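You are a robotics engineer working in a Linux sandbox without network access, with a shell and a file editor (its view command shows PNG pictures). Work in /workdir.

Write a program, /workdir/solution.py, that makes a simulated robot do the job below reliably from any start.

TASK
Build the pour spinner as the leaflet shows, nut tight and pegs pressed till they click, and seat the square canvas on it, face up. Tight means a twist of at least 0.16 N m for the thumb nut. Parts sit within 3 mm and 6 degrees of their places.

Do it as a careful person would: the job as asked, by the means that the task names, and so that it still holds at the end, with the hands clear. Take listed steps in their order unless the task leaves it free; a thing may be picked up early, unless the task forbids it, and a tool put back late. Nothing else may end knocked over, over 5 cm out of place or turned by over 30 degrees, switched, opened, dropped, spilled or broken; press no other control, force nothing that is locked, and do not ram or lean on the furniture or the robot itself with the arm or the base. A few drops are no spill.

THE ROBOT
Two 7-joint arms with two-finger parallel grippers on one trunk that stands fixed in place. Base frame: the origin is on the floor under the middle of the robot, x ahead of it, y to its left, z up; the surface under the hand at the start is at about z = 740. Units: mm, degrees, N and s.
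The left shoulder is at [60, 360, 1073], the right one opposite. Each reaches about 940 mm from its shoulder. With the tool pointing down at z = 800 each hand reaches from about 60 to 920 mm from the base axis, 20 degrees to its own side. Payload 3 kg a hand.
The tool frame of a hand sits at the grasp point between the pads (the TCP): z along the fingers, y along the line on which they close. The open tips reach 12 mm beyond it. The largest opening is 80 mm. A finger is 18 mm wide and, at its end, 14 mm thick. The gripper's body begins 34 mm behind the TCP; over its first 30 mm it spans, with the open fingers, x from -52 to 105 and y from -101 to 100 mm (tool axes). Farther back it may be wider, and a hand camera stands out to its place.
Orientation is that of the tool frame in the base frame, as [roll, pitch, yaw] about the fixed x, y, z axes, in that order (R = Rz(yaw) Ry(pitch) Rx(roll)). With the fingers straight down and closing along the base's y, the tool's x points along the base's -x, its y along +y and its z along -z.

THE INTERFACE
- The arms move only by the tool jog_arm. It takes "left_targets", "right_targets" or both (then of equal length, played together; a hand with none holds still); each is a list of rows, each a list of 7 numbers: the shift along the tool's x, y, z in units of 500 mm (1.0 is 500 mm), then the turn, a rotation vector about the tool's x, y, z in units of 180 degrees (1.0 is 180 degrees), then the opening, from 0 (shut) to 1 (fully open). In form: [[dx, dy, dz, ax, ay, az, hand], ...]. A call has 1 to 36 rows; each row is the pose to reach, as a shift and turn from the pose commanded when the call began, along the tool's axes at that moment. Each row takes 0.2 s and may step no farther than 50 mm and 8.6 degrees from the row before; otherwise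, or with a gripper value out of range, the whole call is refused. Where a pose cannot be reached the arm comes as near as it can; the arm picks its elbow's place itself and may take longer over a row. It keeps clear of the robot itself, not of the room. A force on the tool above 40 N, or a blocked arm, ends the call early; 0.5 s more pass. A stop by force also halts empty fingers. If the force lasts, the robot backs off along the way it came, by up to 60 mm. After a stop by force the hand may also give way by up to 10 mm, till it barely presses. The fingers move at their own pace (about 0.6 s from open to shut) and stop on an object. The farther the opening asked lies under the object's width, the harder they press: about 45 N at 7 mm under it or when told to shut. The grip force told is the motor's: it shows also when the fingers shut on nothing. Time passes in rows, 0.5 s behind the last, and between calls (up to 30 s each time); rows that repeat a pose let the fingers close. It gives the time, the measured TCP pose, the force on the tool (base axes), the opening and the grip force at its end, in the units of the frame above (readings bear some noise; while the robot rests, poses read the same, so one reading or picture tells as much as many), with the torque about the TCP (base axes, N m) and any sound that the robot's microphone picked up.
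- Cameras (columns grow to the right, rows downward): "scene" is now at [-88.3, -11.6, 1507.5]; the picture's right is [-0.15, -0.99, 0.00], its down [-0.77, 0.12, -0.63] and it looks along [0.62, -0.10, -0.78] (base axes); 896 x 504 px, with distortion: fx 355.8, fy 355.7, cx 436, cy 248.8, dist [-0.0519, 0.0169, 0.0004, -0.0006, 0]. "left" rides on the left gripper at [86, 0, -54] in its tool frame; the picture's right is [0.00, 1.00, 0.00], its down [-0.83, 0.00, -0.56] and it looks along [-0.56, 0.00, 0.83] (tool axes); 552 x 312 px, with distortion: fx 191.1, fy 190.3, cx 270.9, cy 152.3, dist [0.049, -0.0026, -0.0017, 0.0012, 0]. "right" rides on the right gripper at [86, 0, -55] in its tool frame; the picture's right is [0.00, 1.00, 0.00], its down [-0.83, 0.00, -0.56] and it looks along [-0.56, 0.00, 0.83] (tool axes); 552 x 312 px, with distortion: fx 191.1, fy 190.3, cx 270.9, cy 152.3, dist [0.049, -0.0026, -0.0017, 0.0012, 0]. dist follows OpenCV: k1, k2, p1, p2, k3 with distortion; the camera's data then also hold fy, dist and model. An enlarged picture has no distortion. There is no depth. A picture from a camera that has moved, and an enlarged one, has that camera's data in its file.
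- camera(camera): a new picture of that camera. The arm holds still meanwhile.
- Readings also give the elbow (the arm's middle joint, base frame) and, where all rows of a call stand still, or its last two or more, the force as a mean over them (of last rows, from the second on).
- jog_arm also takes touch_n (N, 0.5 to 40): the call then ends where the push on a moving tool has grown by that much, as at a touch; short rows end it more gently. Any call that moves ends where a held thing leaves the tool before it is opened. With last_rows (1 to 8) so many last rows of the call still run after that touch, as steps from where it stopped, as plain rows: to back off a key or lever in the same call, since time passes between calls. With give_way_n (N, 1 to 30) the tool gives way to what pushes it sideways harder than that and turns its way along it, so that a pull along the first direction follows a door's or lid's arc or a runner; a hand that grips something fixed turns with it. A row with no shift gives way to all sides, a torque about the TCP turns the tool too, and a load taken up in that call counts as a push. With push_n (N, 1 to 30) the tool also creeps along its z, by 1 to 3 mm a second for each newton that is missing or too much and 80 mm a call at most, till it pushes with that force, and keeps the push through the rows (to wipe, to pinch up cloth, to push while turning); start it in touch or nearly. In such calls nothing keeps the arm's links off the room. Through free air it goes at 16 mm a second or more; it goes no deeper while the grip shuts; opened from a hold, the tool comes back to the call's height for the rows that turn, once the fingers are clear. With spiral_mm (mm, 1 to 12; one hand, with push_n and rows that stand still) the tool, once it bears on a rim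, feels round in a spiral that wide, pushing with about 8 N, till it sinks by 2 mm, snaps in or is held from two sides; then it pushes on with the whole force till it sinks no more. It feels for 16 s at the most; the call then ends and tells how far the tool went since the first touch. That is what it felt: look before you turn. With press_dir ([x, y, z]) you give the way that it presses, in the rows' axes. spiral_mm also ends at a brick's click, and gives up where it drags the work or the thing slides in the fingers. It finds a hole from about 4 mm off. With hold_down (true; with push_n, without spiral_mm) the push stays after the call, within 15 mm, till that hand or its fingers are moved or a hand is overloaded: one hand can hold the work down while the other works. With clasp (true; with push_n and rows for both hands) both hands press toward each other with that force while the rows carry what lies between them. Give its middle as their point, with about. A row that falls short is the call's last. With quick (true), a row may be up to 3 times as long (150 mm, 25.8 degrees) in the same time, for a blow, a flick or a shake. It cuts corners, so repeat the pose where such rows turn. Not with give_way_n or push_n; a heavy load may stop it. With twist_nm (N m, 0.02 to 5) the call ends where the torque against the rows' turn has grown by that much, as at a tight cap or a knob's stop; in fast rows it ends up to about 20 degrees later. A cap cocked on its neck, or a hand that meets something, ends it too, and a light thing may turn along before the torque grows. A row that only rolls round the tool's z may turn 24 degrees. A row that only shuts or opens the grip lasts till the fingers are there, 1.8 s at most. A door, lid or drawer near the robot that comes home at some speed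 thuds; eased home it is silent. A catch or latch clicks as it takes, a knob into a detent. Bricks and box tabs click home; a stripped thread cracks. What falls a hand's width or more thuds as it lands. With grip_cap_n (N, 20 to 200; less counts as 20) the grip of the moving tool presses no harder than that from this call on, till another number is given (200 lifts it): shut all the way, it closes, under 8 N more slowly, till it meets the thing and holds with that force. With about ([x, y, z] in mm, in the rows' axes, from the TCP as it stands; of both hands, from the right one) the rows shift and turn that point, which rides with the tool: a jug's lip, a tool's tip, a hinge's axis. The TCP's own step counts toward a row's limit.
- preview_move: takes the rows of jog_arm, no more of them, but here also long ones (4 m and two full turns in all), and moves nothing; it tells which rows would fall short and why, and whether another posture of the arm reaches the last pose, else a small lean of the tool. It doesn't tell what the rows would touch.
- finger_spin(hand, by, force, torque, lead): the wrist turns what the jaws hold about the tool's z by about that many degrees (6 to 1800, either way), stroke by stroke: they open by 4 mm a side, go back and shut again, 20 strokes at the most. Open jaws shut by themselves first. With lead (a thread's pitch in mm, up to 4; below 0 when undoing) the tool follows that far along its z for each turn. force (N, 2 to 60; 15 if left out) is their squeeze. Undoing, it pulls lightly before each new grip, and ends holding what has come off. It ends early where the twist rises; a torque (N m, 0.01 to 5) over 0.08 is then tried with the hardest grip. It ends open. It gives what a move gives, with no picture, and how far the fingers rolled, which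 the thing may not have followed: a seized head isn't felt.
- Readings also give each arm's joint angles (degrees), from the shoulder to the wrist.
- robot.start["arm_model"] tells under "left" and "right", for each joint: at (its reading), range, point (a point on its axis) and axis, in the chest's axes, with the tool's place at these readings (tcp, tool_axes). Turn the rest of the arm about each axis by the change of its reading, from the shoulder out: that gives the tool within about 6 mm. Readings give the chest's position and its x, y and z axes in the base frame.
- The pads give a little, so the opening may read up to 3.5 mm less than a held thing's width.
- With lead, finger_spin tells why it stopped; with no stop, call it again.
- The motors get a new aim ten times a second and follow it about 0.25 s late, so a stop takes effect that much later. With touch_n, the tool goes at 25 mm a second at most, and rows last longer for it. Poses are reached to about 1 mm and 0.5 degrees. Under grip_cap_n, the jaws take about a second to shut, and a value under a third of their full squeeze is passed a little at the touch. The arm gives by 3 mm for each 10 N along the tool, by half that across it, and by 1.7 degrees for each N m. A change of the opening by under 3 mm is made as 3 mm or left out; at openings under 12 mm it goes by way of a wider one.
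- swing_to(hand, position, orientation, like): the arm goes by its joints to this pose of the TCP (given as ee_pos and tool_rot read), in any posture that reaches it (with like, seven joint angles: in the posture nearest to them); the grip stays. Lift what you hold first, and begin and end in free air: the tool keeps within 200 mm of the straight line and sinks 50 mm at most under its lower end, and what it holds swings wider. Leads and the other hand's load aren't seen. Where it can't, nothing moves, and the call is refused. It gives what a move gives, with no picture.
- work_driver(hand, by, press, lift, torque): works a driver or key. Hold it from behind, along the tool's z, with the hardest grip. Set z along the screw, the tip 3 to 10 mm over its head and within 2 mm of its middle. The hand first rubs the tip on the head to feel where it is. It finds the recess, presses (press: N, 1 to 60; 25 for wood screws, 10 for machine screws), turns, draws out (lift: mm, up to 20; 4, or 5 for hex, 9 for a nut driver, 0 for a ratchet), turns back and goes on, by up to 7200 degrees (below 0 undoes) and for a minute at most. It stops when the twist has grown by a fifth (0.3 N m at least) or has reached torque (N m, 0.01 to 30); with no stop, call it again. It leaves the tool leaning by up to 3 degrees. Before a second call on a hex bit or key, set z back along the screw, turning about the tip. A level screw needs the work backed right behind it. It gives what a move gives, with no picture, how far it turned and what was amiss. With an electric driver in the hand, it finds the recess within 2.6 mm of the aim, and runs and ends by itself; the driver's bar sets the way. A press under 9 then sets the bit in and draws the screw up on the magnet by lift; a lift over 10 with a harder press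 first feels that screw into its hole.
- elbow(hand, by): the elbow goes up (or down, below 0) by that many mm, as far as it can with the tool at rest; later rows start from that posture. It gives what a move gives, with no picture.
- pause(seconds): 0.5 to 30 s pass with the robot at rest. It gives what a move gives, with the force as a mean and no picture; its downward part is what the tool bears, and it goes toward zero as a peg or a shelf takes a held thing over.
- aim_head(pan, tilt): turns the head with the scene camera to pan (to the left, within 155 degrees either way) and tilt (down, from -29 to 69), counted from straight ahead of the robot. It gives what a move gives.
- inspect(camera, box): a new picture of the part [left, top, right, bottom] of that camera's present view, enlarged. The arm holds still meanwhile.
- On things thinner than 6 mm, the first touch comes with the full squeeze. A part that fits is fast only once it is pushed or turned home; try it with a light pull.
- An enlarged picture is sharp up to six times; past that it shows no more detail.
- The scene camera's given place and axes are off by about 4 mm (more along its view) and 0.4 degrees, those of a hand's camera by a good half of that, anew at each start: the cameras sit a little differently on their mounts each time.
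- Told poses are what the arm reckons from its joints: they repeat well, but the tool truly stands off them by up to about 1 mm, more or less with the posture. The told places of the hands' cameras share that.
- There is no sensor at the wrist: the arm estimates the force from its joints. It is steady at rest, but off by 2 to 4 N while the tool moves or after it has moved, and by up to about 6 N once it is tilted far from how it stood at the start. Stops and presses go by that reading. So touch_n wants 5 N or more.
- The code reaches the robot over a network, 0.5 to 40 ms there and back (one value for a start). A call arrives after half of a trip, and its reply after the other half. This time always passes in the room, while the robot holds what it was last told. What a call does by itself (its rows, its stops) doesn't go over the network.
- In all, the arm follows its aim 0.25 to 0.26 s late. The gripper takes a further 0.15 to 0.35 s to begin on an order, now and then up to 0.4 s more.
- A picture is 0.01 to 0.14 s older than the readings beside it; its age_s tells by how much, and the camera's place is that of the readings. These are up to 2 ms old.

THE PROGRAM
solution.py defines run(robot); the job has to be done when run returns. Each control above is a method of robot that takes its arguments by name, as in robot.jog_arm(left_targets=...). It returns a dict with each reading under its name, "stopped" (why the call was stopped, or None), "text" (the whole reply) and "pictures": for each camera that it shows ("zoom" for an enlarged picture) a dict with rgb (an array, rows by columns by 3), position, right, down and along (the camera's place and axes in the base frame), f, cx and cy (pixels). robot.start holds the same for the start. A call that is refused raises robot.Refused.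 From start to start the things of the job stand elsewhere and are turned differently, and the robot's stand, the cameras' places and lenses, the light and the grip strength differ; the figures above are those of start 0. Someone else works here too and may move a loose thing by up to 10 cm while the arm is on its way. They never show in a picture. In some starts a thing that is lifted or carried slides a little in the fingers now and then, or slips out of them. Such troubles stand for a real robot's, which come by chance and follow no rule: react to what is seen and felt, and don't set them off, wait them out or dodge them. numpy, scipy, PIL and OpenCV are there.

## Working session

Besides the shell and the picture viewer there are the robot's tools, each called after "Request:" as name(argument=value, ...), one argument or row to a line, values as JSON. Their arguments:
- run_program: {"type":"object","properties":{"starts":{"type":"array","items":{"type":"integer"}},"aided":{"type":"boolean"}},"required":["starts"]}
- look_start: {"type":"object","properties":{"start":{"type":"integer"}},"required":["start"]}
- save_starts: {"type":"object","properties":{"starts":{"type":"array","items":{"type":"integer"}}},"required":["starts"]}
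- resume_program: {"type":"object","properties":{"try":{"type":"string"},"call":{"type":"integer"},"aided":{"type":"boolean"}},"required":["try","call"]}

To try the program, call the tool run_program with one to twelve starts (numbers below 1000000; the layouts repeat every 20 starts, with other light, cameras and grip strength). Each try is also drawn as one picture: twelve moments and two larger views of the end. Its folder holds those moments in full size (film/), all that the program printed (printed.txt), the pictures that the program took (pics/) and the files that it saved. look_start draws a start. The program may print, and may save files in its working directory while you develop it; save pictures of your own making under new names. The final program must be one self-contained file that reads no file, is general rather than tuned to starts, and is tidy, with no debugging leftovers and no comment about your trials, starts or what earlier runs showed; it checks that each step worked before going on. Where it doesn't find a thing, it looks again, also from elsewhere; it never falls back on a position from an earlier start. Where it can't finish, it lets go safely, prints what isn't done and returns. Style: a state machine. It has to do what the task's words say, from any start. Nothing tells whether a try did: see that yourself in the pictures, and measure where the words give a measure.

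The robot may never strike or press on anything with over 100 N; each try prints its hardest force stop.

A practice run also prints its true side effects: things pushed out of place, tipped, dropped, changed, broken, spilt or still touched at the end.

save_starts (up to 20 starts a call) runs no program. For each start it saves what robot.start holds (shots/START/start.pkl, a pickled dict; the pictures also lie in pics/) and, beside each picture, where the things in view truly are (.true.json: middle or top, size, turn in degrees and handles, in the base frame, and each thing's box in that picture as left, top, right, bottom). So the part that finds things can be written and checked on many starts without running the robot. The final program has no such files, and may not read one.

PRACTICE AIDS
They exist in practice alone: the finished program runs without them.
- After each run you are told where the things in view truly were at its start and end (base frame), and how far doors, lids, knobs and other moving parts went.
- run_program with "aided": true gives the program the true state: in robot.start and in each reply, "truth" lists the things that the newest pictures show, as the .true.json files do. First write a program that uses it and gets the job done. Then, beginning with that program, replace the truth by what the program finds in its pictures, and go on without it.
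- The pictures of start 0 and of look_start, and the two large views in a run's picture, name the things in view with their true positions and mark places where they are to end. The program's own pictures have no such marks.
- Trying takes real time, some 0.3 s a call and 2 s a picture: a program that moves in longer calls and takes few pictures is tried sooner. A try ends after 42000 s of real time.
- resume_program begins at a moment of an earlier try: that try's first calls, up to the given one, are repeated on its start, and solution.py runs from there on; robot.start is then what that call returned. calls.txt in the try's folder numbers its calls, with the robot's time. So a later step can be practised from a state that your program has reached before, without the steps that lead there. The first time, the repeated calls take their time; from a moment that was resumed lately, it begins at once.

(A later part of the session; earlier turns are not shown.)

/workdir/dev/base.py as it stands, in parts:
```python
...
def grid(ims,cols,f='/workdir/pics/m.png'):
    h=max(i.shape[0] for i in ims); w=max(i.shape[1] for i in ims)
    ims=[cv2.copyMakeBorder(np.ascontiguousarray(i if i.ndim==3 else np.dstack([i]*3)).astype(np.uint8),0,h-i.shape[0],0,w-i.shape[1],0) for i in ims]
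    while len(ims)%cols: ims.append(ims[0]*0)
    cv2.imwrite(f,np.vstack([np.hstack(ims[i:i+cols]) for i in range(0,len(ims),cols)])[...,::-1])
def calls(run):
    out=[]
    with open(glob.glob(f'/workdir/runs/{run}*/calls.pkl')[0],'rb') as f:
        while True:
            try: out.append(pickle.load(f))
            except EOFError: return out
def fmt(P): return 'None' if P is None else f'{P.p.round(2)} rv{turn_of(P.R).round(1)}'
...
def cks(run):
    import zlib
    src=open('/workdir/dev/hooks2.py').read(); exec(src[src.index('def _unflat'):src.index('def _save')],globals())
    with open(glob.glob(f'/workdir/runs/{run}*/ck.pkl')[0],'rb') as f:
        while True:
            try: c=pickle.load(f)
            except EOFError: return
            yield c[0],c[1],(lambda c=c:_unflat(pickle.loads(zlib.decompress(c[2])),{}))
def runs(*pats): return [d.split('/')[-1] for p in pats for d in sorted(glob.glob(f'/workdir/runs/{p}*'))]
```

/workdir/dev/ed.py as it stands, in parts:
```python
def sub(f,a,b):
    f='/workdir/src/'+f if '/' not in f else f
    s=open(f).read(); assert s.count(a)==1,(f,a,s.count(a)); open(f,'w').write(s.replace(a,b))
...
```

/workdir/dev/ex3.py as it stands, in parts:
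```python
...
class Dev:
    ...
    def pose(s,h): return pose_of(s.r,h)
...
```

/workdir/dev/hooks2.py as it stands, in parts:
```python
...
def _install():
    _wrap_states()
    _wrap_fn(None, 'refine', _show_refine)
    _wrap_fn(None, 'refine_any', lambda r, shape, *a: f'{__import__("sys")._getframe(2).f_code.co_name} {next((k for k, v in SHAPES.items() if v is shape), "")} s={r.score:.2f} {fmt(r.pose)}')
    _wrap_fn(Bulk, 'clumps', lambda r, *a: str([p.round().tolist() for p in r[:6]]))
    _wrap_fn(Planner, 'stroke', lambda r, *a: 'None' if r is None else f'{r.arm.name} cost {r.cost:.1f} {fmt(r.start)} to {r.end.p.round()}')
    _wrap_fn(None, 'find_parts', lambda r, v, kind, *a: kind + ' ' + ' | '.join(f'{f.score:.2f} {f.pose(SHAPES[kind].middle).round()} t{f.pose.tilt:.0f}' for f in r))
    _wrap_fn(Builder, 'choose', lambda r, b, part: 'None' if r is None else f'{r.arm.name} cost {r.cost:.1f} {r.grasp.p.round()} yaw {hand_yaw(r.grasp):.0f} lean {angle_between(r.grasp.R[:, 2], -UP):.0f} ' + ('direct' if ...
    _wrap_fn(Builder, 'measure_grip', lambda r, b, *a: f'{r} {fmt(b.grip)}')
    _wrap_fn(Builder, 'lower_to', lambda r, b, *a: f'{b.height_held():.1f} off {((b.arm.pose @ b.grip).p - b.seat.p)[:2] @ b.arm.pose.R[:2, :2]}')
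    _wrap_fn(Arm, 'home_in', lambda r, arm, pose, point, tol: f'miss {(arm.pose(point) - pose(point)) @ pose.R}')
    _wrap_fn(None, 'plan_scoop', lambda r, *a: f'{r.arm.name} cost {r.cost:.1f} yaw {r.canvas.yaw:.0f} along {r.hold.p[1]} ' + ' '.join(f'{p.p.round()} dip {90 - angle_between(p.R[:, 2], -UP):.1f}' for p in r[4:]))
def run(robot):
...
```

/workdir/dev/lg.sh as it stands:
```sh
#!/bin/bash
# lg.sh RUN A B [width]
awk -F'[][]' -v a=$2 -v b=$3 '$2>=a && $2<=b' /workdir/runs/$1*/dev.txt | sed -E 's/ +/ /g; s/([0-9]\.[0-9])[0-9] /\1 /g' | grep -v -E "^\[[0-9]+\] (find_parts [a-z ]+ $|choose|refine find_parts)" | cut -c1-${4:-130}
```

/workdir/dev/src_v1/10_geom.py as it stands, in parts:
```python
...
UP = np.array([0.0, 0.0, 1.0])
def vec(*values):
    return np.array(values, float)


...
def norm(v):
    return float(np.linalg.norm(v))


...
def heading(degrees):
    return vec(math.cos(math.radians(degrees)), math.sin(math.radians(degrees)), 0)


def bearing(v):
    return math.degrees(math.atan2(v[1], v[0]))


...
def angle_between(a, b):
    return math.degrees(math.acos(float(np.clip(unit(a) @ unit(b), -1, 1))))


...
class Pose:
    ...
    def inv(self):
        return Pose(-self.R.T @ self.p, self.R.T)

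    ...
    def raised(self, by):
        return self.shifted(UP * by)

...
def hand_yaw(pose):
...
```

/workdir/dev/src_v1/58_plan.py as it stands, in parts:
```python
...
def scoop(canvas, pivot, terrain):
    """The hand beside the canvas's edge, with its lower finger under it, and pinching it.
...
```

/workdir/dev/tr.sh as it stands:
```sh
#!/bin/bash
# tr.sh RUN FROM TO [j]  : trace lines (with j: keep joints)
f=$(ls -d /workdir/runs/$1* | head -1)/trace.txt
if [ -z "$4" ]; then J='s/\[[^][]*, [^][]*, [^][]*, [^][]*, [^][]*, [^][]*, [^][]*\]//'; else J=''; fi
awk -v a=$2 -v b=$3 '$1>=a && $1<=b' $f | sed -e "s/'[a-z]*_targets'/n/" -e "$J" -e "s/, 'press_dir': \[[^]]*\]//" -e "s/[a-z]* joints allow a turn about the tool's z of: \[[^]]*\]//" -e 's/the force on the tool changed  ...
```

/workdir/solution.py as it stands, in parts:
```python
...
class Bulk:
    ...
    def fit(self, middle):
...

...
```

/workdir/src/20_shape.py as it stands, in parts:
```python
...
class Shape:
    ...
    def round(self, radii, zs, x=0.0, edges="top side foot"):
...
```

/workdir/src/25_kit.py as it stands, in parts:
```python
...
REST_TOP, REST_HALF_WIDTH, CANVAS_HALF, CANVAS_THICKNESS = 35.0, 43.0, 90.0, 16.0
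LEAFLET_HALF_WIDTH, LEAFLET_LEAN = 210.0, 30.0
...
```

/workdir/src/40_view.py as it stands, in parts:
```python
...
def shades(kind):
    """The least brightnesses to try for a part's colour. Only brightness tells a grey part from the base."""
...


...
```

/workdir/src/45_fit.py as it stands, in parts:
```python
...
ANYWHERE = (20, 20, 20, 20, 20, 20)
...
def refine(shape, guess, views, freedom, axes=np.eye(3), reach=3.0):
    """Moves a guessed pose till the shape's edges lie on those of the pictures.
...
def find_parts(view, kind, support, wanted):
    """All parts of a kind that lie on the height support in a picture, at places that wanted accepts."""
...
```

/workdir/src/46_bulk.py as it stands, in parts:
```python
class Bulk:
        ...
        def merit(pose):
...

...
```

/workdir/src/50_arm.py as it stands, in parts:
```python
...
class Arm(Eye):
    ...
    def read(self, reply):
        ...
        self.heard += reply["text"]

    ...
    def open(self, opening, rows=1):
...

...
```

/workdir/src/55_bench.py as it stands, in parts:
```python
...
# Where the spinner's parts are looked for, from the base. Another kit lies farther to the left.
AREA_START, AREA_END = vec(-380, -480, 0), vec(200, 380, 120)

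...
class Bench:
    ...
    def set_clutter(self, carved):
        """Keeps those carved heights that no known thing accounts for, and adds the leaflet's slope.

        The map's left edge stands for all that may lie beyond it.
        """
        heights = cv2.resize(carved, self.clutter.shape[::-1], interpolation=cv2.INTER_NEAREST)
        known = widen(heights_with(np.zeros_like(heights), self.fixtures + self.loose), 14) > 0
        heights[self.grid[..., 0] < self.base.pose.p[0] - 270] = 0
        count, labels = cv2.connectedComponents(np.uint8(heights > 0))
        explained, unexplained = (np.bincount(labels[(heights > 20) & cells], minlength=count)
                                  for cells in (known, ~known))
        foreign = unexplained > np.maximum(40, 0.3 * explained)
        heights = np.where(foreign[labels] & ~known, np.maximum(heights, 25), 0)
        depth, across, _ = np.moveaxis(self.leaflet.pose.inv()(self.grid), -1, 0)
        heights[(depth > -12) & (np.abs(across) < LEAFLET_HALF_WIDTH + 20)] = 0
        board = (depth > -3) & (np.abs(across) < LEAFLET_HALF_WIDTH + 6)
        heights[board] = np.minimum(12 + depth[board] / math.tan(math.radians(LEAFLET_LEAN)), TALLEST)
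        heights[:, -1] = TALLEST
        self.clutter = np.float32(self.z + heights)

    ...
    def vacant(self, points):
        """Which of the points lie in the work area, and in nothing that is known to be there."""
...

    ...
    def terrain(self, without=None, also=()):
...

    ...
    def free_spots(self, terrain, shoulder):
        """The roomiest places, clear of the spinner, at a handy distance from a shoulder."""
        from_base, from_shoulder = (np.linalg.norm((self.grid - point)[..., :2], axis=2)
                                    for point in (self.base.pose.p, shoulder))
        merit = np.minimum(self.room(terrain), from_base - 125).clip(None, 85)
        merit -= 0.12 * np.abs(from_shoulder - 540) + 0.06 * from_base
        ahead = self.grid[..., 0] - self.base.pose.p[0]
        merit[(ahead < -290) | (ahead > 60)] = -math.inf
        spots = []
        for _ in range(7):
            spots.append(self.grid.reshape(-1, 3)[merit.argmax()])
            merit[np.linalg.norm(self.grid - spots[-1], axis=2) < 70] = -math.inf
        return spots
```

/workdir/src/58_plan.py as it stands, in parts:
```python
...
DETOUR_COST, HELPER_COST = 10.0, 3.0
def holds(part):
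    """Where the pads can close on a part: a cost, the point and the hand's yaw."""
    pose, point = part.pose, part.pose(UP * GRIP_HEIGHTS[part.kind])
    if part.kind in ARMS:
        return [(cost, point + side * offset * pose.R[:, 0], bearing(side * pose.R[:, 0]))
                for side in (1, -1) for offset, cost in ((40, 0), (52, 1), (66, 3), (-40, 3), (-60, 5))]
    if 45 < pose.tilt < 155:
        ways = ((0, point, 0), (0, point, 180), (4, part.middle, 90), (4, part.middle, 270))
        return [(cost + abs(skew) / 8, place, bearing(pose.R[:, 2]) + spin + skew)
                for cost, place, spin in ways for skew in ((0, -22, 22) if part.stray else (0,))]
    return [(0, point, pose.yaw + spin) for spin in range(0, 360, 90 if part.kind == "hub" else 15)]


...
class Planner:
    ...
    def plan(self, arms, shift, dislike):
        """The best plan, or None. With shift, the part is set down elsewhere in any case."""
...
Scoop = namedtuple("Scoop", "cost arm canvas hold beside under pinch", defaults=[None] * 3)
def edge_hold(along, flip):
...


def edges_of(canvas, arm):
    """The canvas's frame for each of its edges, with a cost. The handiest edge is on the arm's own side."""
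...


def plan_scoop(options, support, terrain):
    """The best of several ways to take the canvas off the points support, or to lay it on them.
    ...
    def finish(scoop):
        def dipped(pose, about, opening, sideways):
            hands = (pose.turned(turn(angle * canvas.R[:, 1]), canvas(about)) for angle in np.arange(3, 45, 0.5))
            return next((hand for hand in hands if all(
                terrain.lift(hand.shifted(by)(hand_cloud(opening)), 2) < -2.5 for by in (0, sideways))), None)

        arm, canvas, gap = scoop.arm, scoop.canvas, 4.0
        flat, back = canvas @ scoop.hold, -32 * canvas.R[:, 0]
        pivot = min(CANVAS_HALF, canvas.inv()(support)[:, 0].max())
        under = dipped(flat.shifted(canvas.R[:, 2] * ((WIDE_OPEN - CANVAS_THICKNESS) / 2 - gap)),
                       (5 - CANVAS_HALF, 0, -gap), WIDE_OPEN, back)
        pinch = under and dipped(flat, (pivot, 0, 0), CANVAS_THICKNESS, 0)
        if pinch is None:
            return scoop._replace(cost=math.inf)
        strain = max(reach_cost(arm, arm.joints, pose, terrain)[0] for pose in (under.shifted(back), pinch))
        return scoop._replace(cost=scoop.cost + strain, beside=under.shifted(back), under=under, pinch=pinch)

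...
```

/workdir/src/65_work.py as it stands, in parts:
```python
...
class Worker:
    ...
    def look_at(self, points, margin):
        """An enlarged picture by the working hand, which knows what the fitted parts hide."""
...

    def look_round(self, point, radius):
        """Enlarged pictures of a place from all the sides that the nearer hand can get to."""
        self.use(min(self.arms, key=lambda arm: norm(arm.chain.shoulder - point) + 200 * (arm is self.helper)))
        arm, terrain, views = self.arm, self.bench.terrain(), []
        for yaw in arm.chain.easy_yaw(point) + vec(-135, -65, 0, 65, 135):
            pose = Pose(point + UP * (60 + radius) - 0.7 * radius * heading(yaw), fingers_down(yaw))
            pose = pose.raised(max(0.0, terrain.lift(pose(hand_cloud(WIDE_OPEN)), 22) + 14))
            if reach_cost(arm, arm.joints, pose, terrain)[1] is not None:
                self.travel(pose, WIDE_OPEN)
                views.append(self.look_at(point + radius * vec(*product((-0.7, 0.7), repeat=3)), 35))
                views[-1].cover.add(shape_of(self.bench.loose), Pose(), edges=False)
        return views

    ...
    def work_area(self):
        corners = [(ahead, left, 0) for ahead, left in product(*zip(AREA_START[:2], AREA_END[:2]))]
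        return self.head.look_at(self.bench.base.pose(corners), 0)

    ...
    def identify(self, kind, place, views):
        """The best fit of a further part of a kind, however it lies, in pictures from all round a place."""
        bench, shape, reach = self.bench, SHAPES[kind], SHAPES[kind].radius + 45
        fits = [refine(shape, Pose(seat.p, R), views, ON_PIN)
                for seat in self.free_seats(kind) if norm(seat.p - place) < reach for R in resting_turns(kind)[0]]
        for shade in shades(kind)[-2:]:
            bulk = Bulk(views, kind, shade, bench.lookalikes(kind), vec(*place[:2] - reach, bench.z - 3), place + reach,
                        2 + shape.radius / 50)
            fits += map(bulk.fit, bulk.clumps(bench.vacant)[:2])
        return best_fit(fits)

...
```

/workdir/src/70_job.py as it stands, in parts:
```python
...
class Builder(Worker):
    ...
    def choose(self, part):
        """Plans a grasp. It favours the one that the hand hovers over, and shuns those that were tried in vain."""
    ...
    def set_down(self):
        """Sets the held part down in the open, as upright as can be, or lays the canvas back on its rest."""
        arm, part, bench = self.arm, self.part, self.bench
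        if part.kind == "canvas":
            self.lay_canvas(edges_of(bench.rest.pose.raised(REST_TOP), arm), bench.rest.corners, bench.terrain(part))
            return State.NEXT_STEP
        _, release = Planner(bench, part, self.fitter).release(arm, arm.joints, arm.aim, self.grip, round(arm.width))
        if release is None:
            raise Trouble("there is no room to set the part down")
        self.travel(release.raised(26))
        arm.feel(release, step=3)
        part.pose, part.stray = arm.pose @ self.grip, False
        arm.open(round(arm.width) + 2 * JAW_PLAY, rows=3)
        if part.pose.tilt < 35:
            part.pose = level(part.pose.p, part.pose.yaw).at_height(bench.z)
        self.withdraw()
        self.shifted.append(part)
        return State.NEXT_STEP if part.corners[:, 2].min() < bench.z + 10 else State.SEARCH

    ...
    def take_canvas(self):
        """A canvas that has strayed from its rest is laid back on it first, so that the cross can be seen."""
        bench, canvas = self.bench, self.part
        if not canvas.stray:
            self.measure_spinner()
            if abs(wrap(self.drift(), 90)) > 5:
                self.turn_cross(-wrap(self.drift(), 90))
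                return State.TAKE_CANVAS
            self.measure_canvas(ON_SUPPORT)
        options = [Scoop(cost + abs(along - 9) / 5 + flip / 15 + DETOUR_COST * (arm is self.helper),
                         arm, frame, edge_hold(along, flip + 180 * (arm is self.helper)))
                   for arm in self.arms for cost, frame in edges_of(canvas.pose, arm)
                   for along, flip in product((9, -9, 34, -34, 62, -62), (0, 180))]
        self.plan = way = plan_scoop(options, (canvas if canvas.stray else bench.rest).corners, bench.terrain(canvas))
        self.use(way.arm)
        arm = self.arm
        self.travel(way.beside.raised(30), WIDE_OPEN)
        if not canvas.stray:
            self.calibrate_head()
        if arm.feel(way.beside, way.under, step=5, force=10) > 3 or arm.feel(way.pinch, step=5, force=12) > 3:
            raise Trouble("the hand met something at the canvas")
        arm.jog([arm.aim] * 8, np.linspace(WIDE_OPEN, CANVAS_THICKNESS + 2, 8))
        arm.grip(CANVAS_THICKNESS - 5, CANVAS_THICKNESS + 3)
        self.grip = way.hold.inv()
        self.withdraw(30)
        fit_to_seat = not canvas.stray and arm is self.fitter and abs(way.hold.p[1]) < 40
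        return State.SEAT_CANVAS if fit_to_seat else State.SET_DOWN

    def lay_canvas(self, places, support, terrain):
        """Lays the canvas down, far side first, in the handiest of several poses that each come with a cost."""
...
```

```bash
cd /workdir && cat > dev/tp.py <<'E'
# tp.py RUN name : when the true places of a kind of thing change
exec(open('/workdir/dev/base.py').read())
seen=[]
for n,(name,kw,r) in enumerate(calls(sys.argv[1])):
    if isinstance(r,str) or name not in ('start','inspect','camera'): continue
    for t in r.get('truth',[]):
        if sys.argv[2] in t['name'] and all(norm(vec(*t['centre'])-s)>6 for s in seen):
            seen.append(vec(*t['centre'])); print(n,[int(x) for x in t['centre']],int(t['yaw']),t['tilt'],end=' | ')
print()
E
for s in 64 69 63; do python3 dev/tp.py 023_start$s peg; done; dev/lg.sh 023_start69 60 420 90 | grep -E "== (approach|search|examine|make)|INJ|stroke"
```

```text
0 [539, -130, 752] -29 90 | 0 [413, -64, 752] -69 90 | 0 [555, -220, 752] 72 90 | 0 [521, -50, 752] -16 90 | 102 [386, 66, 754] -43 0 | 114 [510, -237, 752] -39 90 | 293 [440, 68, 752] -111 138 | 315 [457, 79, 752] -3 138 | 336 [455, 26, 752] -30 88 | 355 [705, -14, 855] -73 1 | 379 [721, -29, 823] -87 0 | 394 [397, 61, 754] -62 0 | 408 [811, 86, 752] 176 90 | 431 [465, -5, 754] 161 0 | 439 [597, -29, 855] -12 0 | 462 [597, -28, 823] -11 0 | 478 [462, 44, 752] -89 138 | 514 [418, 47, 754] 80 0 | 521 [598, -152, 855] 109 0 | 545 [598, -153, 823] 109 1 | 
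0 [364, 52, 752] -39 90 | 0 [382, 162, 752] 150 90 | 0 [549, -160, 752] -76 90 | 0 [488, -93, 752] -72 90 | 184 [397, -45, 754] -78 0 | 196 [576, -514, 752] -141 90 | 245 [308, -36, 754] -84 0 | 298 [168, 64, 58] -41 90 | 
0 [527, 84, 752] 8 90 | 0 [432, 81, 752] -125 90 | 0 [484, -135, 752] 180 90 | 0 [498, -201, 752] -71 90 | 137 [542, -600, 752] -160 90 | 188 [436, 104, 752] 4 90 | 231 [447, 106, 752] 0 91 | 379 [526, 50, 752] -58 90 | 379 [821, 421, 12] -150 90 | 
[69] == approach ring [764.6 277.2 739.57] rv[0. 0. 0.]
[69] == examine ring 
[87] == search ring 
[105] == examine ring 
[123] == examine ring 
[145] == approach hub [482.3 1.1 739.56] rv[-0. -0. 18.1]
[163] == approach peg [ 548.8 -175.7 751.57] rv[-78.1 63.1 78.1]
[178] == approach peg [ 488.5 -107.5 751.57] rv[-81.7 60.3 81.7]
[193] == approach blue arm [566.8 98.0 739.57] rv[ 0. -0. 3.2]
[202] INJECTED blue arm [601.1 27.8 848.7]
[211] == search blue arm 
[230] == approach blue arm [499.4 37.4 751.57] rv[ 53.7 -89.4 -89.4]
[242] == approach blue arm [ 409.2 -144.7 739.57] rv[ -0. -0. -110.2]
[245] == search blue arm 
[263] == approach blue arm [ 393.0 -130.2 751.57] rv[ 63.5 -77.6 -77.6]
[266] == examine blue arm 
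[282] == approach blue arm [ 386.4 -193.0 750.56] rv[-73.9 -60.7 61.1]
[295] == approach blue arm [406.4 -40.6 739.57] rv[ 0. 0. 89.8]
[316] == approach orange arm [626.6 198.0 739.57] rv[ 0. -0. -1.2]
[326] INJECTED orange arm [635.8 49.3 857.7]
[335] == search orange arm 
[354] == examine orange arm 
[369] == examine orange arm 
[386] == examine orange arm 
[403] == examine orange arm 
[420] == examine orange arm 
```

```bash
cd /workdir && awk -F'[][]' '$2>=163 && $2<=178' runs/023_start69/dev.txt | grep -E "==|choose|TROU" | cut -c1-150; dev/tr.sh 023_start69 166 178 | cut -c1-170; echo; awk -F'[][]' '$2>=100 && $2<=180' runs/023_start63/dev.txt | grep -E "==|choose|TROU" | cut -c1-150
```

```text
[163] == next_step hub 
[163]    choose left cost 9.1 [ 546. -164.  756.] yaw -78 lean 24 release [399. -49. 757.]
[163]    choose right cost 16.2 [486. -98. 756.] yaw 107 lean 24 release [403. -43. 756.]
[163] == approach peg [ 548.8  -175.77  751.57] rv[-78.1  63.1  78.1]
[163]    choose left cost 9.1 [ 546. -164.  756.] yaw -78 lean 24 release [399. -49. 757.]
[169]    choose left cost 4.3 [ 550. -163.  756.] yaw -76 lean 24 release [399. -49. 757.]
[169] == grasp peg [ 552.36 -174.71  751.83] rv[-79.1  62.4  79.1]
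[173] == set_down peg 
[178] == next_step peg 
[178]    choose right cost 17.3 [486. -98. 756.] yaw 107 lean 24 release [ 581. -516.  756.]
[178] == approach peg [ 488.57 -107.5   751.57] rv[-81.7  60.3  81.7]
[178]    choose right cost 17.3 [486. -98. 756.] yaw 107 lean 24 release [ 581. -516.  756.]
166 296.3 swing_to r {hand: right,position: [389.631199520288,-503.53071596793285,1073.6],like: ,orientation: [-179.9399999951261,-4.188791481103853e-05,179.8799999975630
167 302.6 jog l {n: 24} [549.4,-163.6,812.1] [180.0,24.0,102.1] [1.2,0.6,1.8] 34.7 0.1 
168 303.6 pause r {seconds: 0.5} [389.7,-503.7,1073.7] [-179.9,0.0,179.8] [-0.7,1.1,-0.8] 61.4 0.1 
169 None inspect r {camera: left,box: [169,77,361,186]} 
170 305.4 jog l {n: 3} [549.9,-162.5,788.1] [180.0,24.1,103.7] [0.8,0.2,2.4] 34.7 0.0 
171 307.4 jog l {n: 7,touch_n: 8} [549.5,-163.1,756.2] [-180.0,24.1,103.6] [0.7,0.6,1.0] 34.7 0.1 
172 308.5 jog l {n: 1} [549.5,-163.1,756.1] [-180.0,24.1,103.6] [0.7,0.4,1.1] 22.6 42.8 
173 309.8 jog l {n: 3} [549.7,-163.0,811.3] [-180.0,24.1,103.6] [0.8,0.3,1.6] 22.6 43.3 
174 313.1 jog l {n: 12} [398.4,-49.2,782.7] [179.4,-46.9,100.6] [2.1,-1.3,2.3] 22.6 43.0 
175 314.1 pause r {seconds: 0.5} [389.7,-503.3,1073.6] [-179.9,0.0,179.8] [-0.7,0.8,-0.7] 61.4 0.1 
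176 316.5 jog l {n: 9,touch_n: 6} [399.1,-48.9,756.3] [-179.9,-47.1,100.1] [1.4,-0.1,1.7] 22.6 42.9 
177 318.0 jog l {n: 3} [399.1,-48.9,756.4] [-179.9,-47.1,100.1] [1.4,-0.1,1.0] 45.0 0.0 
178 319.3 jog l {n: 3} [399.2,-49.3,811.0] [180.0,-47.0,100.1] [2.9,-1.5,0.4] 45.0 0.1 

[104] == check ring 
[105] == next_step ring 
[105]    choose right cost 7.2 [ 410. -371.  755.] yaw -33 lean 0 direct
[105] == approach hub [ 409.76 -370.94  740.34] rv[-0.   0.  56.5]
[105]    choose right cost 7.2 [ 410. -371.  755.] yaw -33 lean 0 direct
[108]    choose right cost 2.4 [ 412. -371.  755.] yaw -33 lean 0 direct
[108] == grasp hub [ 411.95 -370.73  740.27] rv[ 0.   0.  57.2]
[112] == offer hub 
[115] == insert hub 
[118] == let_go hub 
[121] == check hub 
[122] == next_step hub 
[122]    choose right cost 17.1 [ 497. -205.  756.] yaw 107 lean 12 release [338. 108. 756.]
[122] == approach peg [ 500.48 -214.96  752.35] rv[-81.8  60.2  81.8]
[122]    choose right cost 17.1 [ 497. -205.  756.] yaw 107 lean 12 release [338. 108. 756.]
[125]    choose right cost 12.6 [ 499. -205.  756.] yaw 109 lean 12 release [ 545. -604.  756.]
[125] == grasp peg [ 502.66 -215.03  752.36] rv[-83.1  59.1  83.1]
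[129] == set_down peg 
[134] == next_step peg 
[134]    choose right cost 6.3 [646.  -0. 754.] yaw 11 lean 0 direct
[134] == approach blue arm [595.19 -10.4  740.34] rv[-0.   0.  11.1]
[134]    choose right cost 6.3 [646.  -0. 754.] yaw 11 lean 0 direct
[137]    choose right cost 0.5 [635.  -3. 754.] yaw 11 lean 0 direct
[137] == grasp blue arm [595.85 -10.61 740.33] rv[-0.   0.  11.4]
[141] TROUBLE the part slipped out of the fingers
[141] == recover blue arm 
[145] == review blue arm 
[150] == search blue arm 
[155] == next_step blue arm 
[155]    choose right cost 7.6 [650. -17. 756.] yaw 12 lean 12 release [366. 131. 806.]
[155] == approach blue arm [608.4  -17.26 752.34] rv[89.7  9.2  9.2]
[155]    choose right cost 7.6 [650. -17. 756.] yaw 12 lean 12 release [366. 131. 806.]
[158]    choose right cost 3.5 [650. -17. 756.] yaw 12 lean 12 release [366. 131. 806.]
[158] == grasp blue arm [608.94 -17.51 752.36] rv[89.6  9.5  9.5]
[162] == set_down blue arm 
[167] == next_step blue arm 
[167]    choose right cost 4.1 [366. 133. 754.] yaw 30 lean 0 direct
[167] == approach blue arm [331.7  112.79 740.35] rv[ 0.   0.  30.1]
[167]    choose right cost 4.1 [366. 133. 754.] yaw 30 lean 0 direct
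[170]    choose right cost 5.7 [315.  89. 754.] yaw -157 lean 0 direct
[170] == approach blue arm [352.   104.93 740.37] rv[ 0.   0.  23.5]
[170]    choose right cost 5.7 [315.  89. 754.] yaw -157 lean 0 direct
[174]    choose right cost 0.2 [299.  83. 754.] yaw -157 lean 0 direct
[174] == grasp blue arm [335.54  98.57 740.33] rv[-0.   0.  23.5]
[178] == offer blue arm 
[180] TROUBLE the part slipped out of the fingers
[180] == recover blue arm 
```

```bash
cd /workdir && python3 - <<'E'
exec(open('dev/ed.py').read())
sub('55_bench.py','vec(-380, -480, 0)','vec(-380, -620, 0)')
sub('65_work.py','''        corners = [(ahead, left, 0) for ahead, left in product(*zip(AREA_START[:2], AREA_END[:2]))]
        return self.head.look_at(self.bench.base.pose(corners), 0)''','''        corners = product((AREA_START[0], AREA_END[0]), (-430, AREA_END[1]), [0])
        return self.head.look_at(self.bench.base.pose(list(corners)), 0)''')
sub('55_bench.py','''        ahead = self.grid[..., 0] - self.base.pose.p[0]
        merit[(ahead < -290) | (ahead > 60)] = -math.inf''','''        ahead, left, _ = np.moveaxis(self.grid - self.base.pose.p, -1, 0)
        merit[(ahead < -290) | (ahead > 60) | (left < -400) | (left > 260)] = -math.inf''')
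sub('55_bench.py','''        board = (depth > -3) & (np.abs(across) < LEAFLET_HALF_WIDTH + 6)
        heights[board] = np.minimum(12 + depth''','''        board = (depth > -1) & (np.abs(across) < LEAFLET_HALF_WIDTH + 6)
        heights[board] = np.minimum(5 + depth''')
sub('65_work.py','+ 200 * (arm is self.helper)','+ 40 * (arm is self.helper)')
sub('65_work.py','''        for shade in shades(kind)[-2:]:''','''        fits += [refine(shape, fit.pose, views, ANYWHERE) for view in views for fit in find_parts(
            view, kind, bench.z, lambda spot: norm(spot - place) < 45 and bench.vacant(spot[None])[0])]
        for shade in shades(kind)[-2:]:''')
sub('58_plan.py','''        ways = ((0, point, 0), (0, point, 180), (4, part.middle, 90), (4, part.middle, 270))
        return [(cost + abs(skew) / 8, place, bearing(pose.R[:, 2]) + spin + skew)
                for cost, place, spin in ways for skew in ((0, -22, 22) if part.stray else (0,))]''','''        yaw = bearing(pose.R[:, 2])
        ways = ((0, point, yaw), (0, point, yaw + 180), (4, part.middle, yaw + 90), (4, part.middle, yaw + 270))
        slants = ((0, 0), (-22, 0), (22, 0), (0, -6), (0, 6)) if part.stray else ((0, 0),)
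        return [(cost + abs(skew) / 8 + abs(aside) / 2, place + aside * heading(yaw), yaw + skew)
                for (cost, place, yaw), (skew, aside) in product(ways, slants)]''')
E
cat > dev/c8.py <<'E'
exec(open('/workdir/dev/base.py').read())
b=[g() for n,name,g in cks('023_start64') if n==549 and name=='approach'][0]; B=b.bench
print(fmt(B.leaflet.pose), B.leaflet.pose.inv()(b.part.middle))
depth,across,_=np.moveaxis(B.leaflet.pose.inv()(B.grid),-1,0); m=(depth>-12)&(abs(across)<216)
B.clutter[m]=B.z+np.where(depth[m]>-1,np.minimum(5+depth[m]*1.732,270),0)
for st in (False,True):
    b.part.stray=st; t=time.time(); p=b.choose(b.part); print(st,p and (p.cost,p.arm.name,fmt(p.grasp),hand_yaw(p.grasp)),time.time()-t)
for run in runs('021'):
    for n,name,g in cks(run):
        if name=='next_step': B=g().bench; print(run,(B.leaflet.pose.p-B.base.pose.p).round(1),round(B.leaflet.pose.yaw,1),end=' | '); break
E
python3 dev/c8.py; echo; for s in 65 66 68 80; do python3 dev/tp.py 023_start$s "square canvas"; done;  dev/lg.sh 023_start66 976 1014 | grep -v find_p;  dev/lg.sh 023_start80 736 793 | grep -v find_p | tail -22
```

```text
[815.59 -60.97 740.47] rv[-0.  -0.  -2.1] [-10.11 146.27  12.1 ]
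False None 0.1393887996673584
True (np.float64(49.82878094097361), 'right', '[802.88  86.04 762.87] rv[169.1  -5.   58.2]', 176.6071104888219) 0.5705158710479736
021_start22 [146.7 -54.7  -0.1] 0.6 | 021_start28 [172.7  18.7  -0. ] 1.3 | 021_start42 [146.2 -53.5  -0.1] 0.3 | 021_start43 [176.4 -94.    0. ] -0.1 | 021_start44 [156.1  28.7   0. ] -2.2 | 021_start45 [159.5 -30.8  -0. ] -3.6 | 021_start46 [172.4 -19.6   0.1] 0.6 | 021_start47 [171.4 -25.4  -0. ] -1.3 | 021_start48 [168.6  17.5   0. ] 1.1 | 021_start49 [150.   33.2  -0. ] 2.0 | 021_start60 [152.9  53.8  -0.1] -1.8 | 021_start61 [160.6 -29.2   0. ] 4.1 | 
0 [712, -378, 783] -120 0 | 450 [686, -341, 779] -135 11 | 490 [714, -371, 819] -120 20 | 516 [710, -132, 871] -91 10 | 529 [710, -134, 841] -90 4 | 602 [710, -140, 837] -90 0 | 
0 [590, -284, 783] -89 0 | 798 [589, -253, 783] -89 0 | 853 [593, -315, 783] -88 0 | 985 [598, -200, 771] -88 15 | 
0 [602, -269, 783] -112 0 | 926 [622, -200, 776] -98 15 | 
0 [630, -332, 783] -93 0 | 692 [611, -75, 840] -90 4 | 732 [631, -326, 821] -93 20 | 745 [628, -297, 783] -94 0 | 
[976] INJECTED canvas [ 594.2 -219.6 897.3]
[976] TROUBLE the part slipped out of the fingers
[976] == recover canvas 
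[980] == review canvas 
[980] == search canvas 
[999] clumps [[586.0, -195.0, 790.0], [765.0, 320.0, 814.0], [631.0, -107.0, 837.0], [636.0, 335.0, 795.0], [630.0, 296.0, 833.0]]
[999] == examine canvas 
[1014] clumps [[597.0, -207.0, 783.0], [630.0, -125.0, 836.0]]
[1014] refine_any fit canvas s=0.9 [ 597.4 -201.4 763.5 ] rv[-11.4 -11.6 -87.2]
[1014] refine_any fit canvas s=0.9 [ 597.4 -201.4 763.5 ] rv[-11.4 -11.6 -87.2]
[1014] refine_any fit canvas s=0.9 [ 597.4 -201.4 763.46] rv[ 0.2 -22.8 -176.3]
[1014] refine_any fit canvas s=0.9 [ 597.4 -201.4 763.5 ] rv[ 0.2 -22.8 -176.3]
[1014] refine_any measure_cross s=0.7 [609.3 -38.8 740.81] rv[ 0.4 0.1 -0.2]
[1014] refine_any measure_cross s=0.7 [609.2 -39. 741.02] rv[ 0.3 0.1 -0.2]
[1014] cpu 37.5
[1014] == next_step canvas 
[1014] == take_canvas canvas 
[1014] TROUBLE there is no room for the hand at the canvas
[1014] == recover canvas 
[759] == examine canvas 
[774] clumps [[629.0, -293.0, 788.0], [582.0, -226.0, 855.0], [681.0, -234.0, 856.0]]
[774] refine_any fit canvas s=0.9 [ 628.6 -296.9 792.07] rv[ 5.8 179.8 -0.1]
[774] refine_any fit canvas s=0.9 [ 628.6 -296.9 792.07] rv[ 5.8 179.8 -0.1]
[774] refine_any fit canvas s=0.9 [ 628.6 -296.9 792.07] rv[-123.1 131.3 -0.2]
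[774] refine_any fit canvas s=0.9 [ 628.6 -296.9 792.07] rv[-123.1 131.3 -0.2]
[774] refine_any measure_cross s=0.7 [609.8 -90.6 741.18] rv[ 0.3 -0. -0.3]
[774] refine_any measure_cross s=0.7 [609.7 -90.8 741.37] rv[ 0.3 -0. -0.3]
[774] cpu 40.0
[774] == next_step canvas 
[774] == take_canvas canvas 
[778] refine_any find_flat base s=0.4 [610.4 -90.7 741.38] rv[-0. 0. -0.]
[779] refine_any measure_spinner base s=0.4 [610.8 -90.6 741.32] rv[ 0. 0. -0.]
[780] refine_any measure_cross s=0.7 [609.9 -90.6 741.96] rv[ 0.1 0.5 -0. ]
[780] refine_any measure_cross s=0.7 [610.4 -90.7 741.42] rv[0. 0.1 0.1]
[783] refine_any measure_canvas canvas s=1.0 [ 628.2 -296.7 776.08] rv[ -0.1 0.1 176.3]
[783] plan_scoop left cost 38.9 yaw -4 along -34.0 [ 538. -325. 800.] dip 36.9 [ 570. -327. 800.] dip 36.9 [ 556. -326. 830.] dip 
[788] refine_any calibrate_head s=0.1 [616.4 -93.2 737.3 ] rv[-0. 0. -0.4]
[793] cpu 8.5
[793] == set_down canvas 
[793] TROUBLE there is no room for the hand at the canvas
[793] == recover canvas 
```

```bash
cd /workdir && grep -h "calibrate_head" runs/02[23]*/dev.txt | cut -c1-100; python3 - <<'E'
exec(open('dev/ed.py').read())
sub('58_plan.py','np.arange(3, 45, 0.5)','np.arange(3, 60, 0.5)')
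sub('70_job.py','product((9, -9, 34, -34, 62, -62), (0, 180))','product((9, 0, -9, 20, -20, 34, -34, 62, -62), (0, 180))')
sub('58_plan.py','''        return scoop._replace(cost=scoop.cost + strain, beside''','''        steepness = max(0.0, 52 - angle_between(under.R[:, 2], -UP)) / 4
        return scoop._replace(cost=scoop.cost + strain + steepness, beside''')
sub('70_job.py','''            self.lay_canvas(edges_of(bench.rest.pose.raised(REST_TOP), arm), bench.rest.corners, bench.terrain(part))''','''            places = edges_of(bench.rest.pose.raised(REST_TOP), arm) + [(5 * DETOUR_COST, self.plan.canvas)]
            self.lay_canvas(places, bench.rest.corners, bench.terrain(part))''')
E
cat > dev/c9.py <<'E'
exec(open('/workdir/dev/base.py').read())
for run,N in (('023_start66',1014),('023_start68',955),('023_start80',774),('023_start65',0)):
    self=[g() for n,name,g in cks(run) if n>=N and name=='take_canvas'][N==0]; bench=self.bench; canvas=self.part
    print(run,fmt(canvas.pose),canvas.stray,fmt(bench.rest.pose))
    for arm in self.arms:
      for cost, frame in edges_of(canvas.pose, arm):
        options = [Scoop(cost + abs(along - 9) / 5 + flip / 15 + DETOUR_COST * (arm is self.helper), arm, frame, edge_hold(along, flip + 180 * (arm is self.helper))) for along, flip in product((9, 0, -9, 20, -20, 34, -34, 62, -62), (0, 180))]
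        try:
            r=plan_scoop(options, (canvas if canvas.stray else bench.rest).corners, bench.terrain(canvas))
            print(f'  {r.arm.name} cost {r.cost:.1f} yaw {r.canvas.yaw:.0f} along {r.hold.p[1]} ' + ' '.join(f'{p.p.round()} dip {90 - angle_between(p.R[:, 2], -UP):.1f}' for p in r[4:]))
        except Trouble: pass
E
python3 dev/c9.py; dev/lg.sh 023_start65 442 604 170 | grep -E "==|scoop|lay_c|measure_canvas"; python3 dev/pm.py 023_start66 3 right 1002 1005 1008 1011 1014 984
```

```text
[811]    refine_any calibrate_head  s=0.61 [607.78 -41.51 738.54] rv[ 0.   0.  -0.2]
[533]    refine_any calibrate_head  s=0.63 [ 606.05 -141.08  742.95] rv[-0.  -0.  -0.1]
[434]    refine_any calibrate_head  s=0.64 [ 703.38 -139.51  745.43] rv[-0.  -0.  -0.2]
[508]    refine_any calibrate_head  s=0.62 [ 709.55 -139.73  742.43] rv[-0. -0. -0.]
[584]    refine_any calibrate_head  s=0.65 [ 710.42 -140.77  741.47] rv[-0.  -0.   0.6]
[968]    refine_any calibrate_head  s=0.57 [609.16 -40.89 739.49] rv[ 0.   0.  -0.6]
[947]    refine_any calibrate_head  s=0.64 [ 608.08 -140.5   740.74] rv[0. 0. 0.]
[910]    refine_any calibrate_head  s=0.71 [614.33 -40.75 734.04] rv[-0.   0.  -0.6]
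[676]    refine_any calibrate_head  s=0.56 [611.47 -91.19 738.39] rv[ 0.   0.  -0.2]
[788]    refine_any calibrate_head  s=0.19 [616.42 -93.26 737.3 ] rv[-0.   0.  -0.4]
023_start66 [ 597.44 -201.47  763.5 ] rv[-11.4 -11.6 -87.2] True [ 588.59 -284.21  741.08] rv[-0.   0.   1.5]
023_start68 [ 620.91 -202.01  768.92] rv[-15.  -8. -98.] True [ 595.05 -267.06  740.92] rv[  0.   -0.  -21.5]
023_start80 [ 628.67 -296.99  776.07] rv[ -0.1   0.1 176.3] False [ 630.39 -332.97  741.41] rv[ 0.   0.  -2.9]
  left cost 38.9 yaw -4 along -34.0 [ 538. -325.  800.] dip 36.9 [ 570. -327.  800.] dip 36.9 [ 556. -326.  830.] dip 15.9
023_start65 [ 685.76 -342.39  772.84] rv[  -5.1  -13.6 -133.4] True [ 709.18 -382.32  741.75] rv[ -0.   -0.  -30.5]
  right cost 5.7 yaw 45 along 0.0 [ 624. -400.  809.] dip 44.3 [ 647. -377.  804.] dip 44.3 [ 635. -385.  828.] dip 20.7
[442] == recover canvas 
[446] == review canvas 
[446] == search canvas 
[464] == examine canvas 
[479] == next_step canvas 
[479] == take_canvas canvas 
[479] plan_scoop right cost 5.9 yaw 45 along -9.0 [ 626. -410. 817.] dip 31.5 [ 648. -387. 812.] dip 31.5 [ 641. -391. 828.] dip 20.2
[487] == set_down canvas 
[487] plan_scoop right cost 1.4 yaw 59 along -9.0 [ 672. -463. 801.] dip 36.5 [ 688. -435. 801.] dip 36.5 [ 682. -446. 826.] dip 20.0
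[491] refine_any lay_canvas canvas s=0.8 [ 714.1 -376.0 812.07] rv[-10.3 17.9 59.3]
[497] == next_step canvas 
[497] == take_canvas canvas 
[505] refine_any measure_canvas canvas s=1.0 [ 712.0 -371.8 776.78] rv[-0. -0. 60.1]
[505] plan_scoop right cost 1.3 yaw 60 along 9.0 [ 660. -444. 801.] dip 36.5 [ 676. -416. 801.] dip 36.5 [ 670. -427. 825.] dip 21.0
[513] == seat_canvas canvas 
[513] plan_scoop right cost 0.0 yaw 90 along 9.0 [ 700. -240. 863.] dip 15.5 [ 701. -208. 863.] dip 15.5 [ 701. -215. 864.] dip 10.0
[517] refine_any lay_canvas canvas s=0.8 [ 710.4 -133.9 864.21] rv[-7.7 7. 88.8]
[520] == recover canvas 
[524] == review canvas 
[524] == search canvas 
[543] == examine canvas 
[555] == next_step canvas 
[555] == take_canvas canvas 
[555] plan_scoop right cost 0.7 yaw 90 along 9.0 [ 701. -241. 879.] dip 7.2 [ 701. -209. 877.] dip 7.2 [ 701. -211. 864.] dip 9.2
[563] == set_down canvas 
[563] plan_scoop right cost 1.4 yaw 59 along 9.0 [ 657. -454. 801.] dip 36.5 [ 673. -426. 801.] dip 36.5 [ 666. -437. 826.] dip 20.0
[567] refine_any lay_canvas canvas s=0.6 [ 711.0 -380.0 813.72] rv[-9.9 18.4 58.6]
[573] == next_step canvas 
[573] == take_canvas canvas 
[581] refine_any measure_canvas canvas s=1.0 [ 713.4 -376.1 776.74] rv[-0. -0. 59.3]
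[581] plan_scoop right cost 1.4 yaw 59 along 9.0 [ 661. -448. 801.] dip 36.5 [ 677. -420. 801.] dip 36.5 [ 671. -431. 824.] dip 20.5
[589] == seat_canvas canvas 
[589] plan_scoop right cost 0.0 yaw 90 along 9.0 [ 701. -240. 863.] dip 15.5 [ 701. -208. 863.] dip 15.5 [ 701. -215. 864.] dip 10.0
[593] refine_any lay_canvas canvas s=0.7 [ 711.1 -133.7 864.1 ] rv[-7.3 7.4 88.9]
[599] == check_canvas canvas 
[602] refine_any measure_canvas canvas s=0.9 [ 709.6 -140.1 830.3 ] rv[-0.5 -0.3 90.1]
[602] == next_step canvas 
[602] == finish canvas 
229Traceback (most recent call last):
  File "/workdir/dev/pm.py", line 4, in <module>
    print(len(P)); grid([np.asarray(P[int(i)]) for i in sys.argv[4:]],int(sys.argv[2]))
                                    ~^^^^^^^^
IndexError: list index out of range
```

View /workdir/pics/m.png

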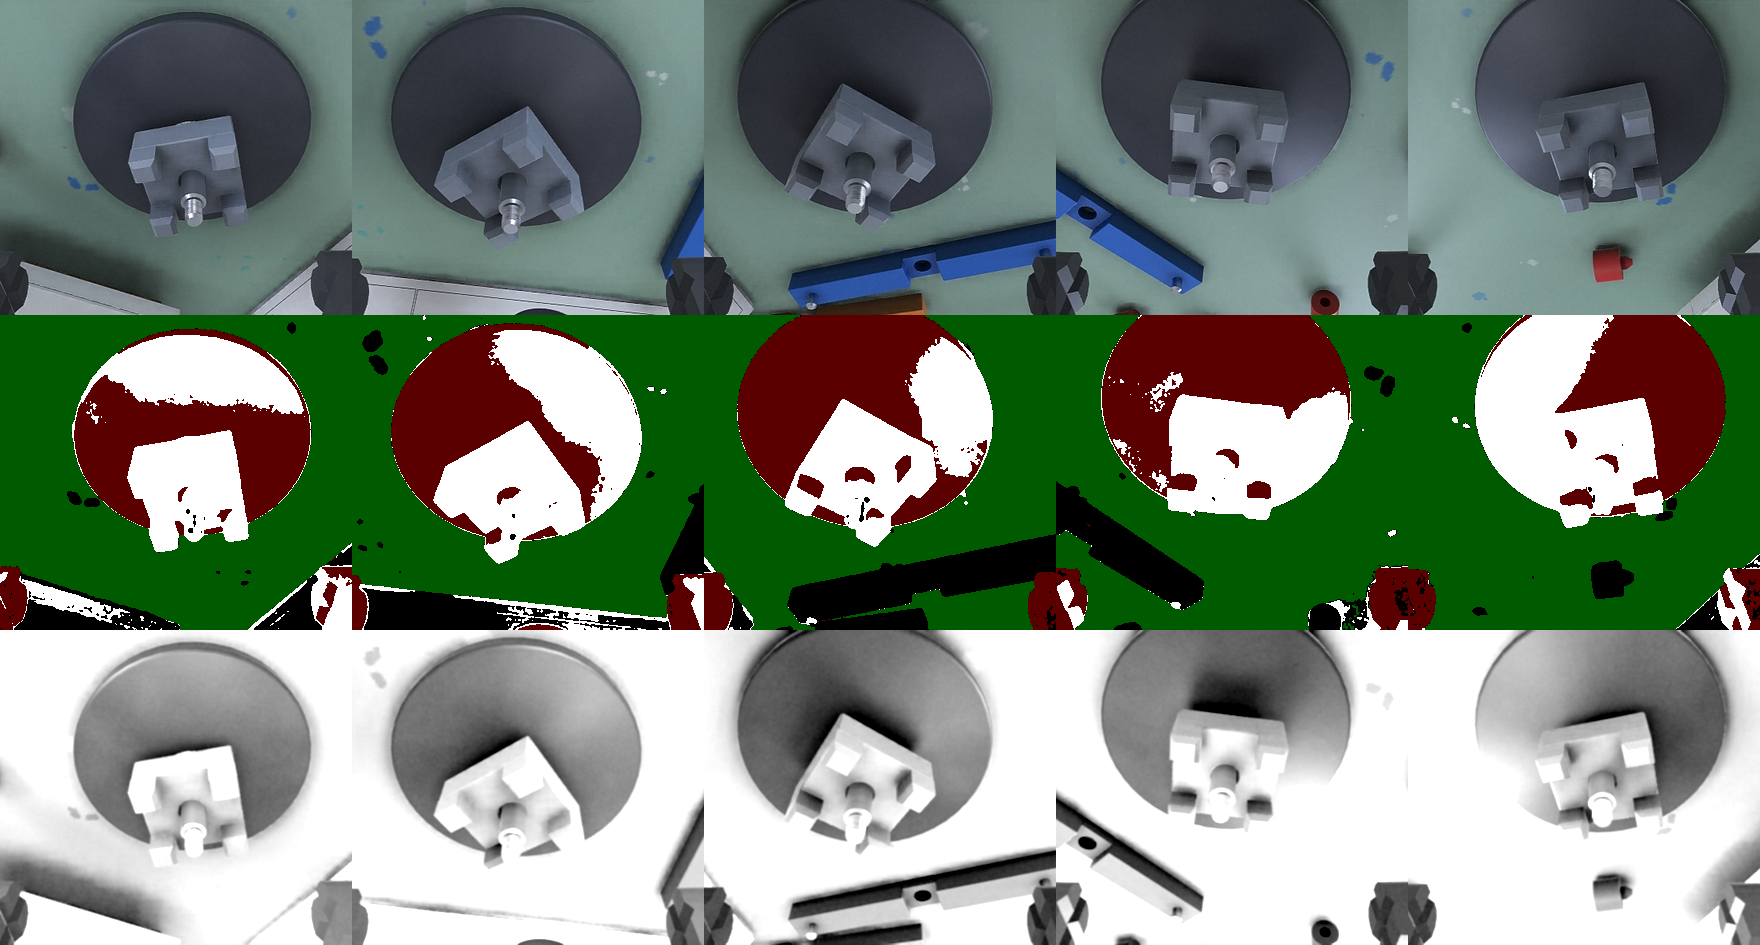

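```bash
cd /workdir && cat > dev/pc.py <<'E'
# pc.py cols RUN:call ... montage by call numbers
exec(open('/workdir/dev/base.py').read())
ims=[]; last=None
for a in sys.argv[2:]:
    if ':' in a: run,a=a.split(':'); C=calls(run)
    k=next(k for k in range(int(a),len(C)) if C[k][0] in ('inspect','camera')); ims.append(list(C[k][2]['pictures'].values())[0]['rgb'])
grid([cv2.resize(np.asarray(i),(552,312),interpolation=cv2.INTER_AREA) for i in ims],int(sys.argv[1]))
E
python3 dev/pc.py 3 023_start66:981 1002 1008 023_start68:922 943 023_start80:741
```

```text
(no output)
```

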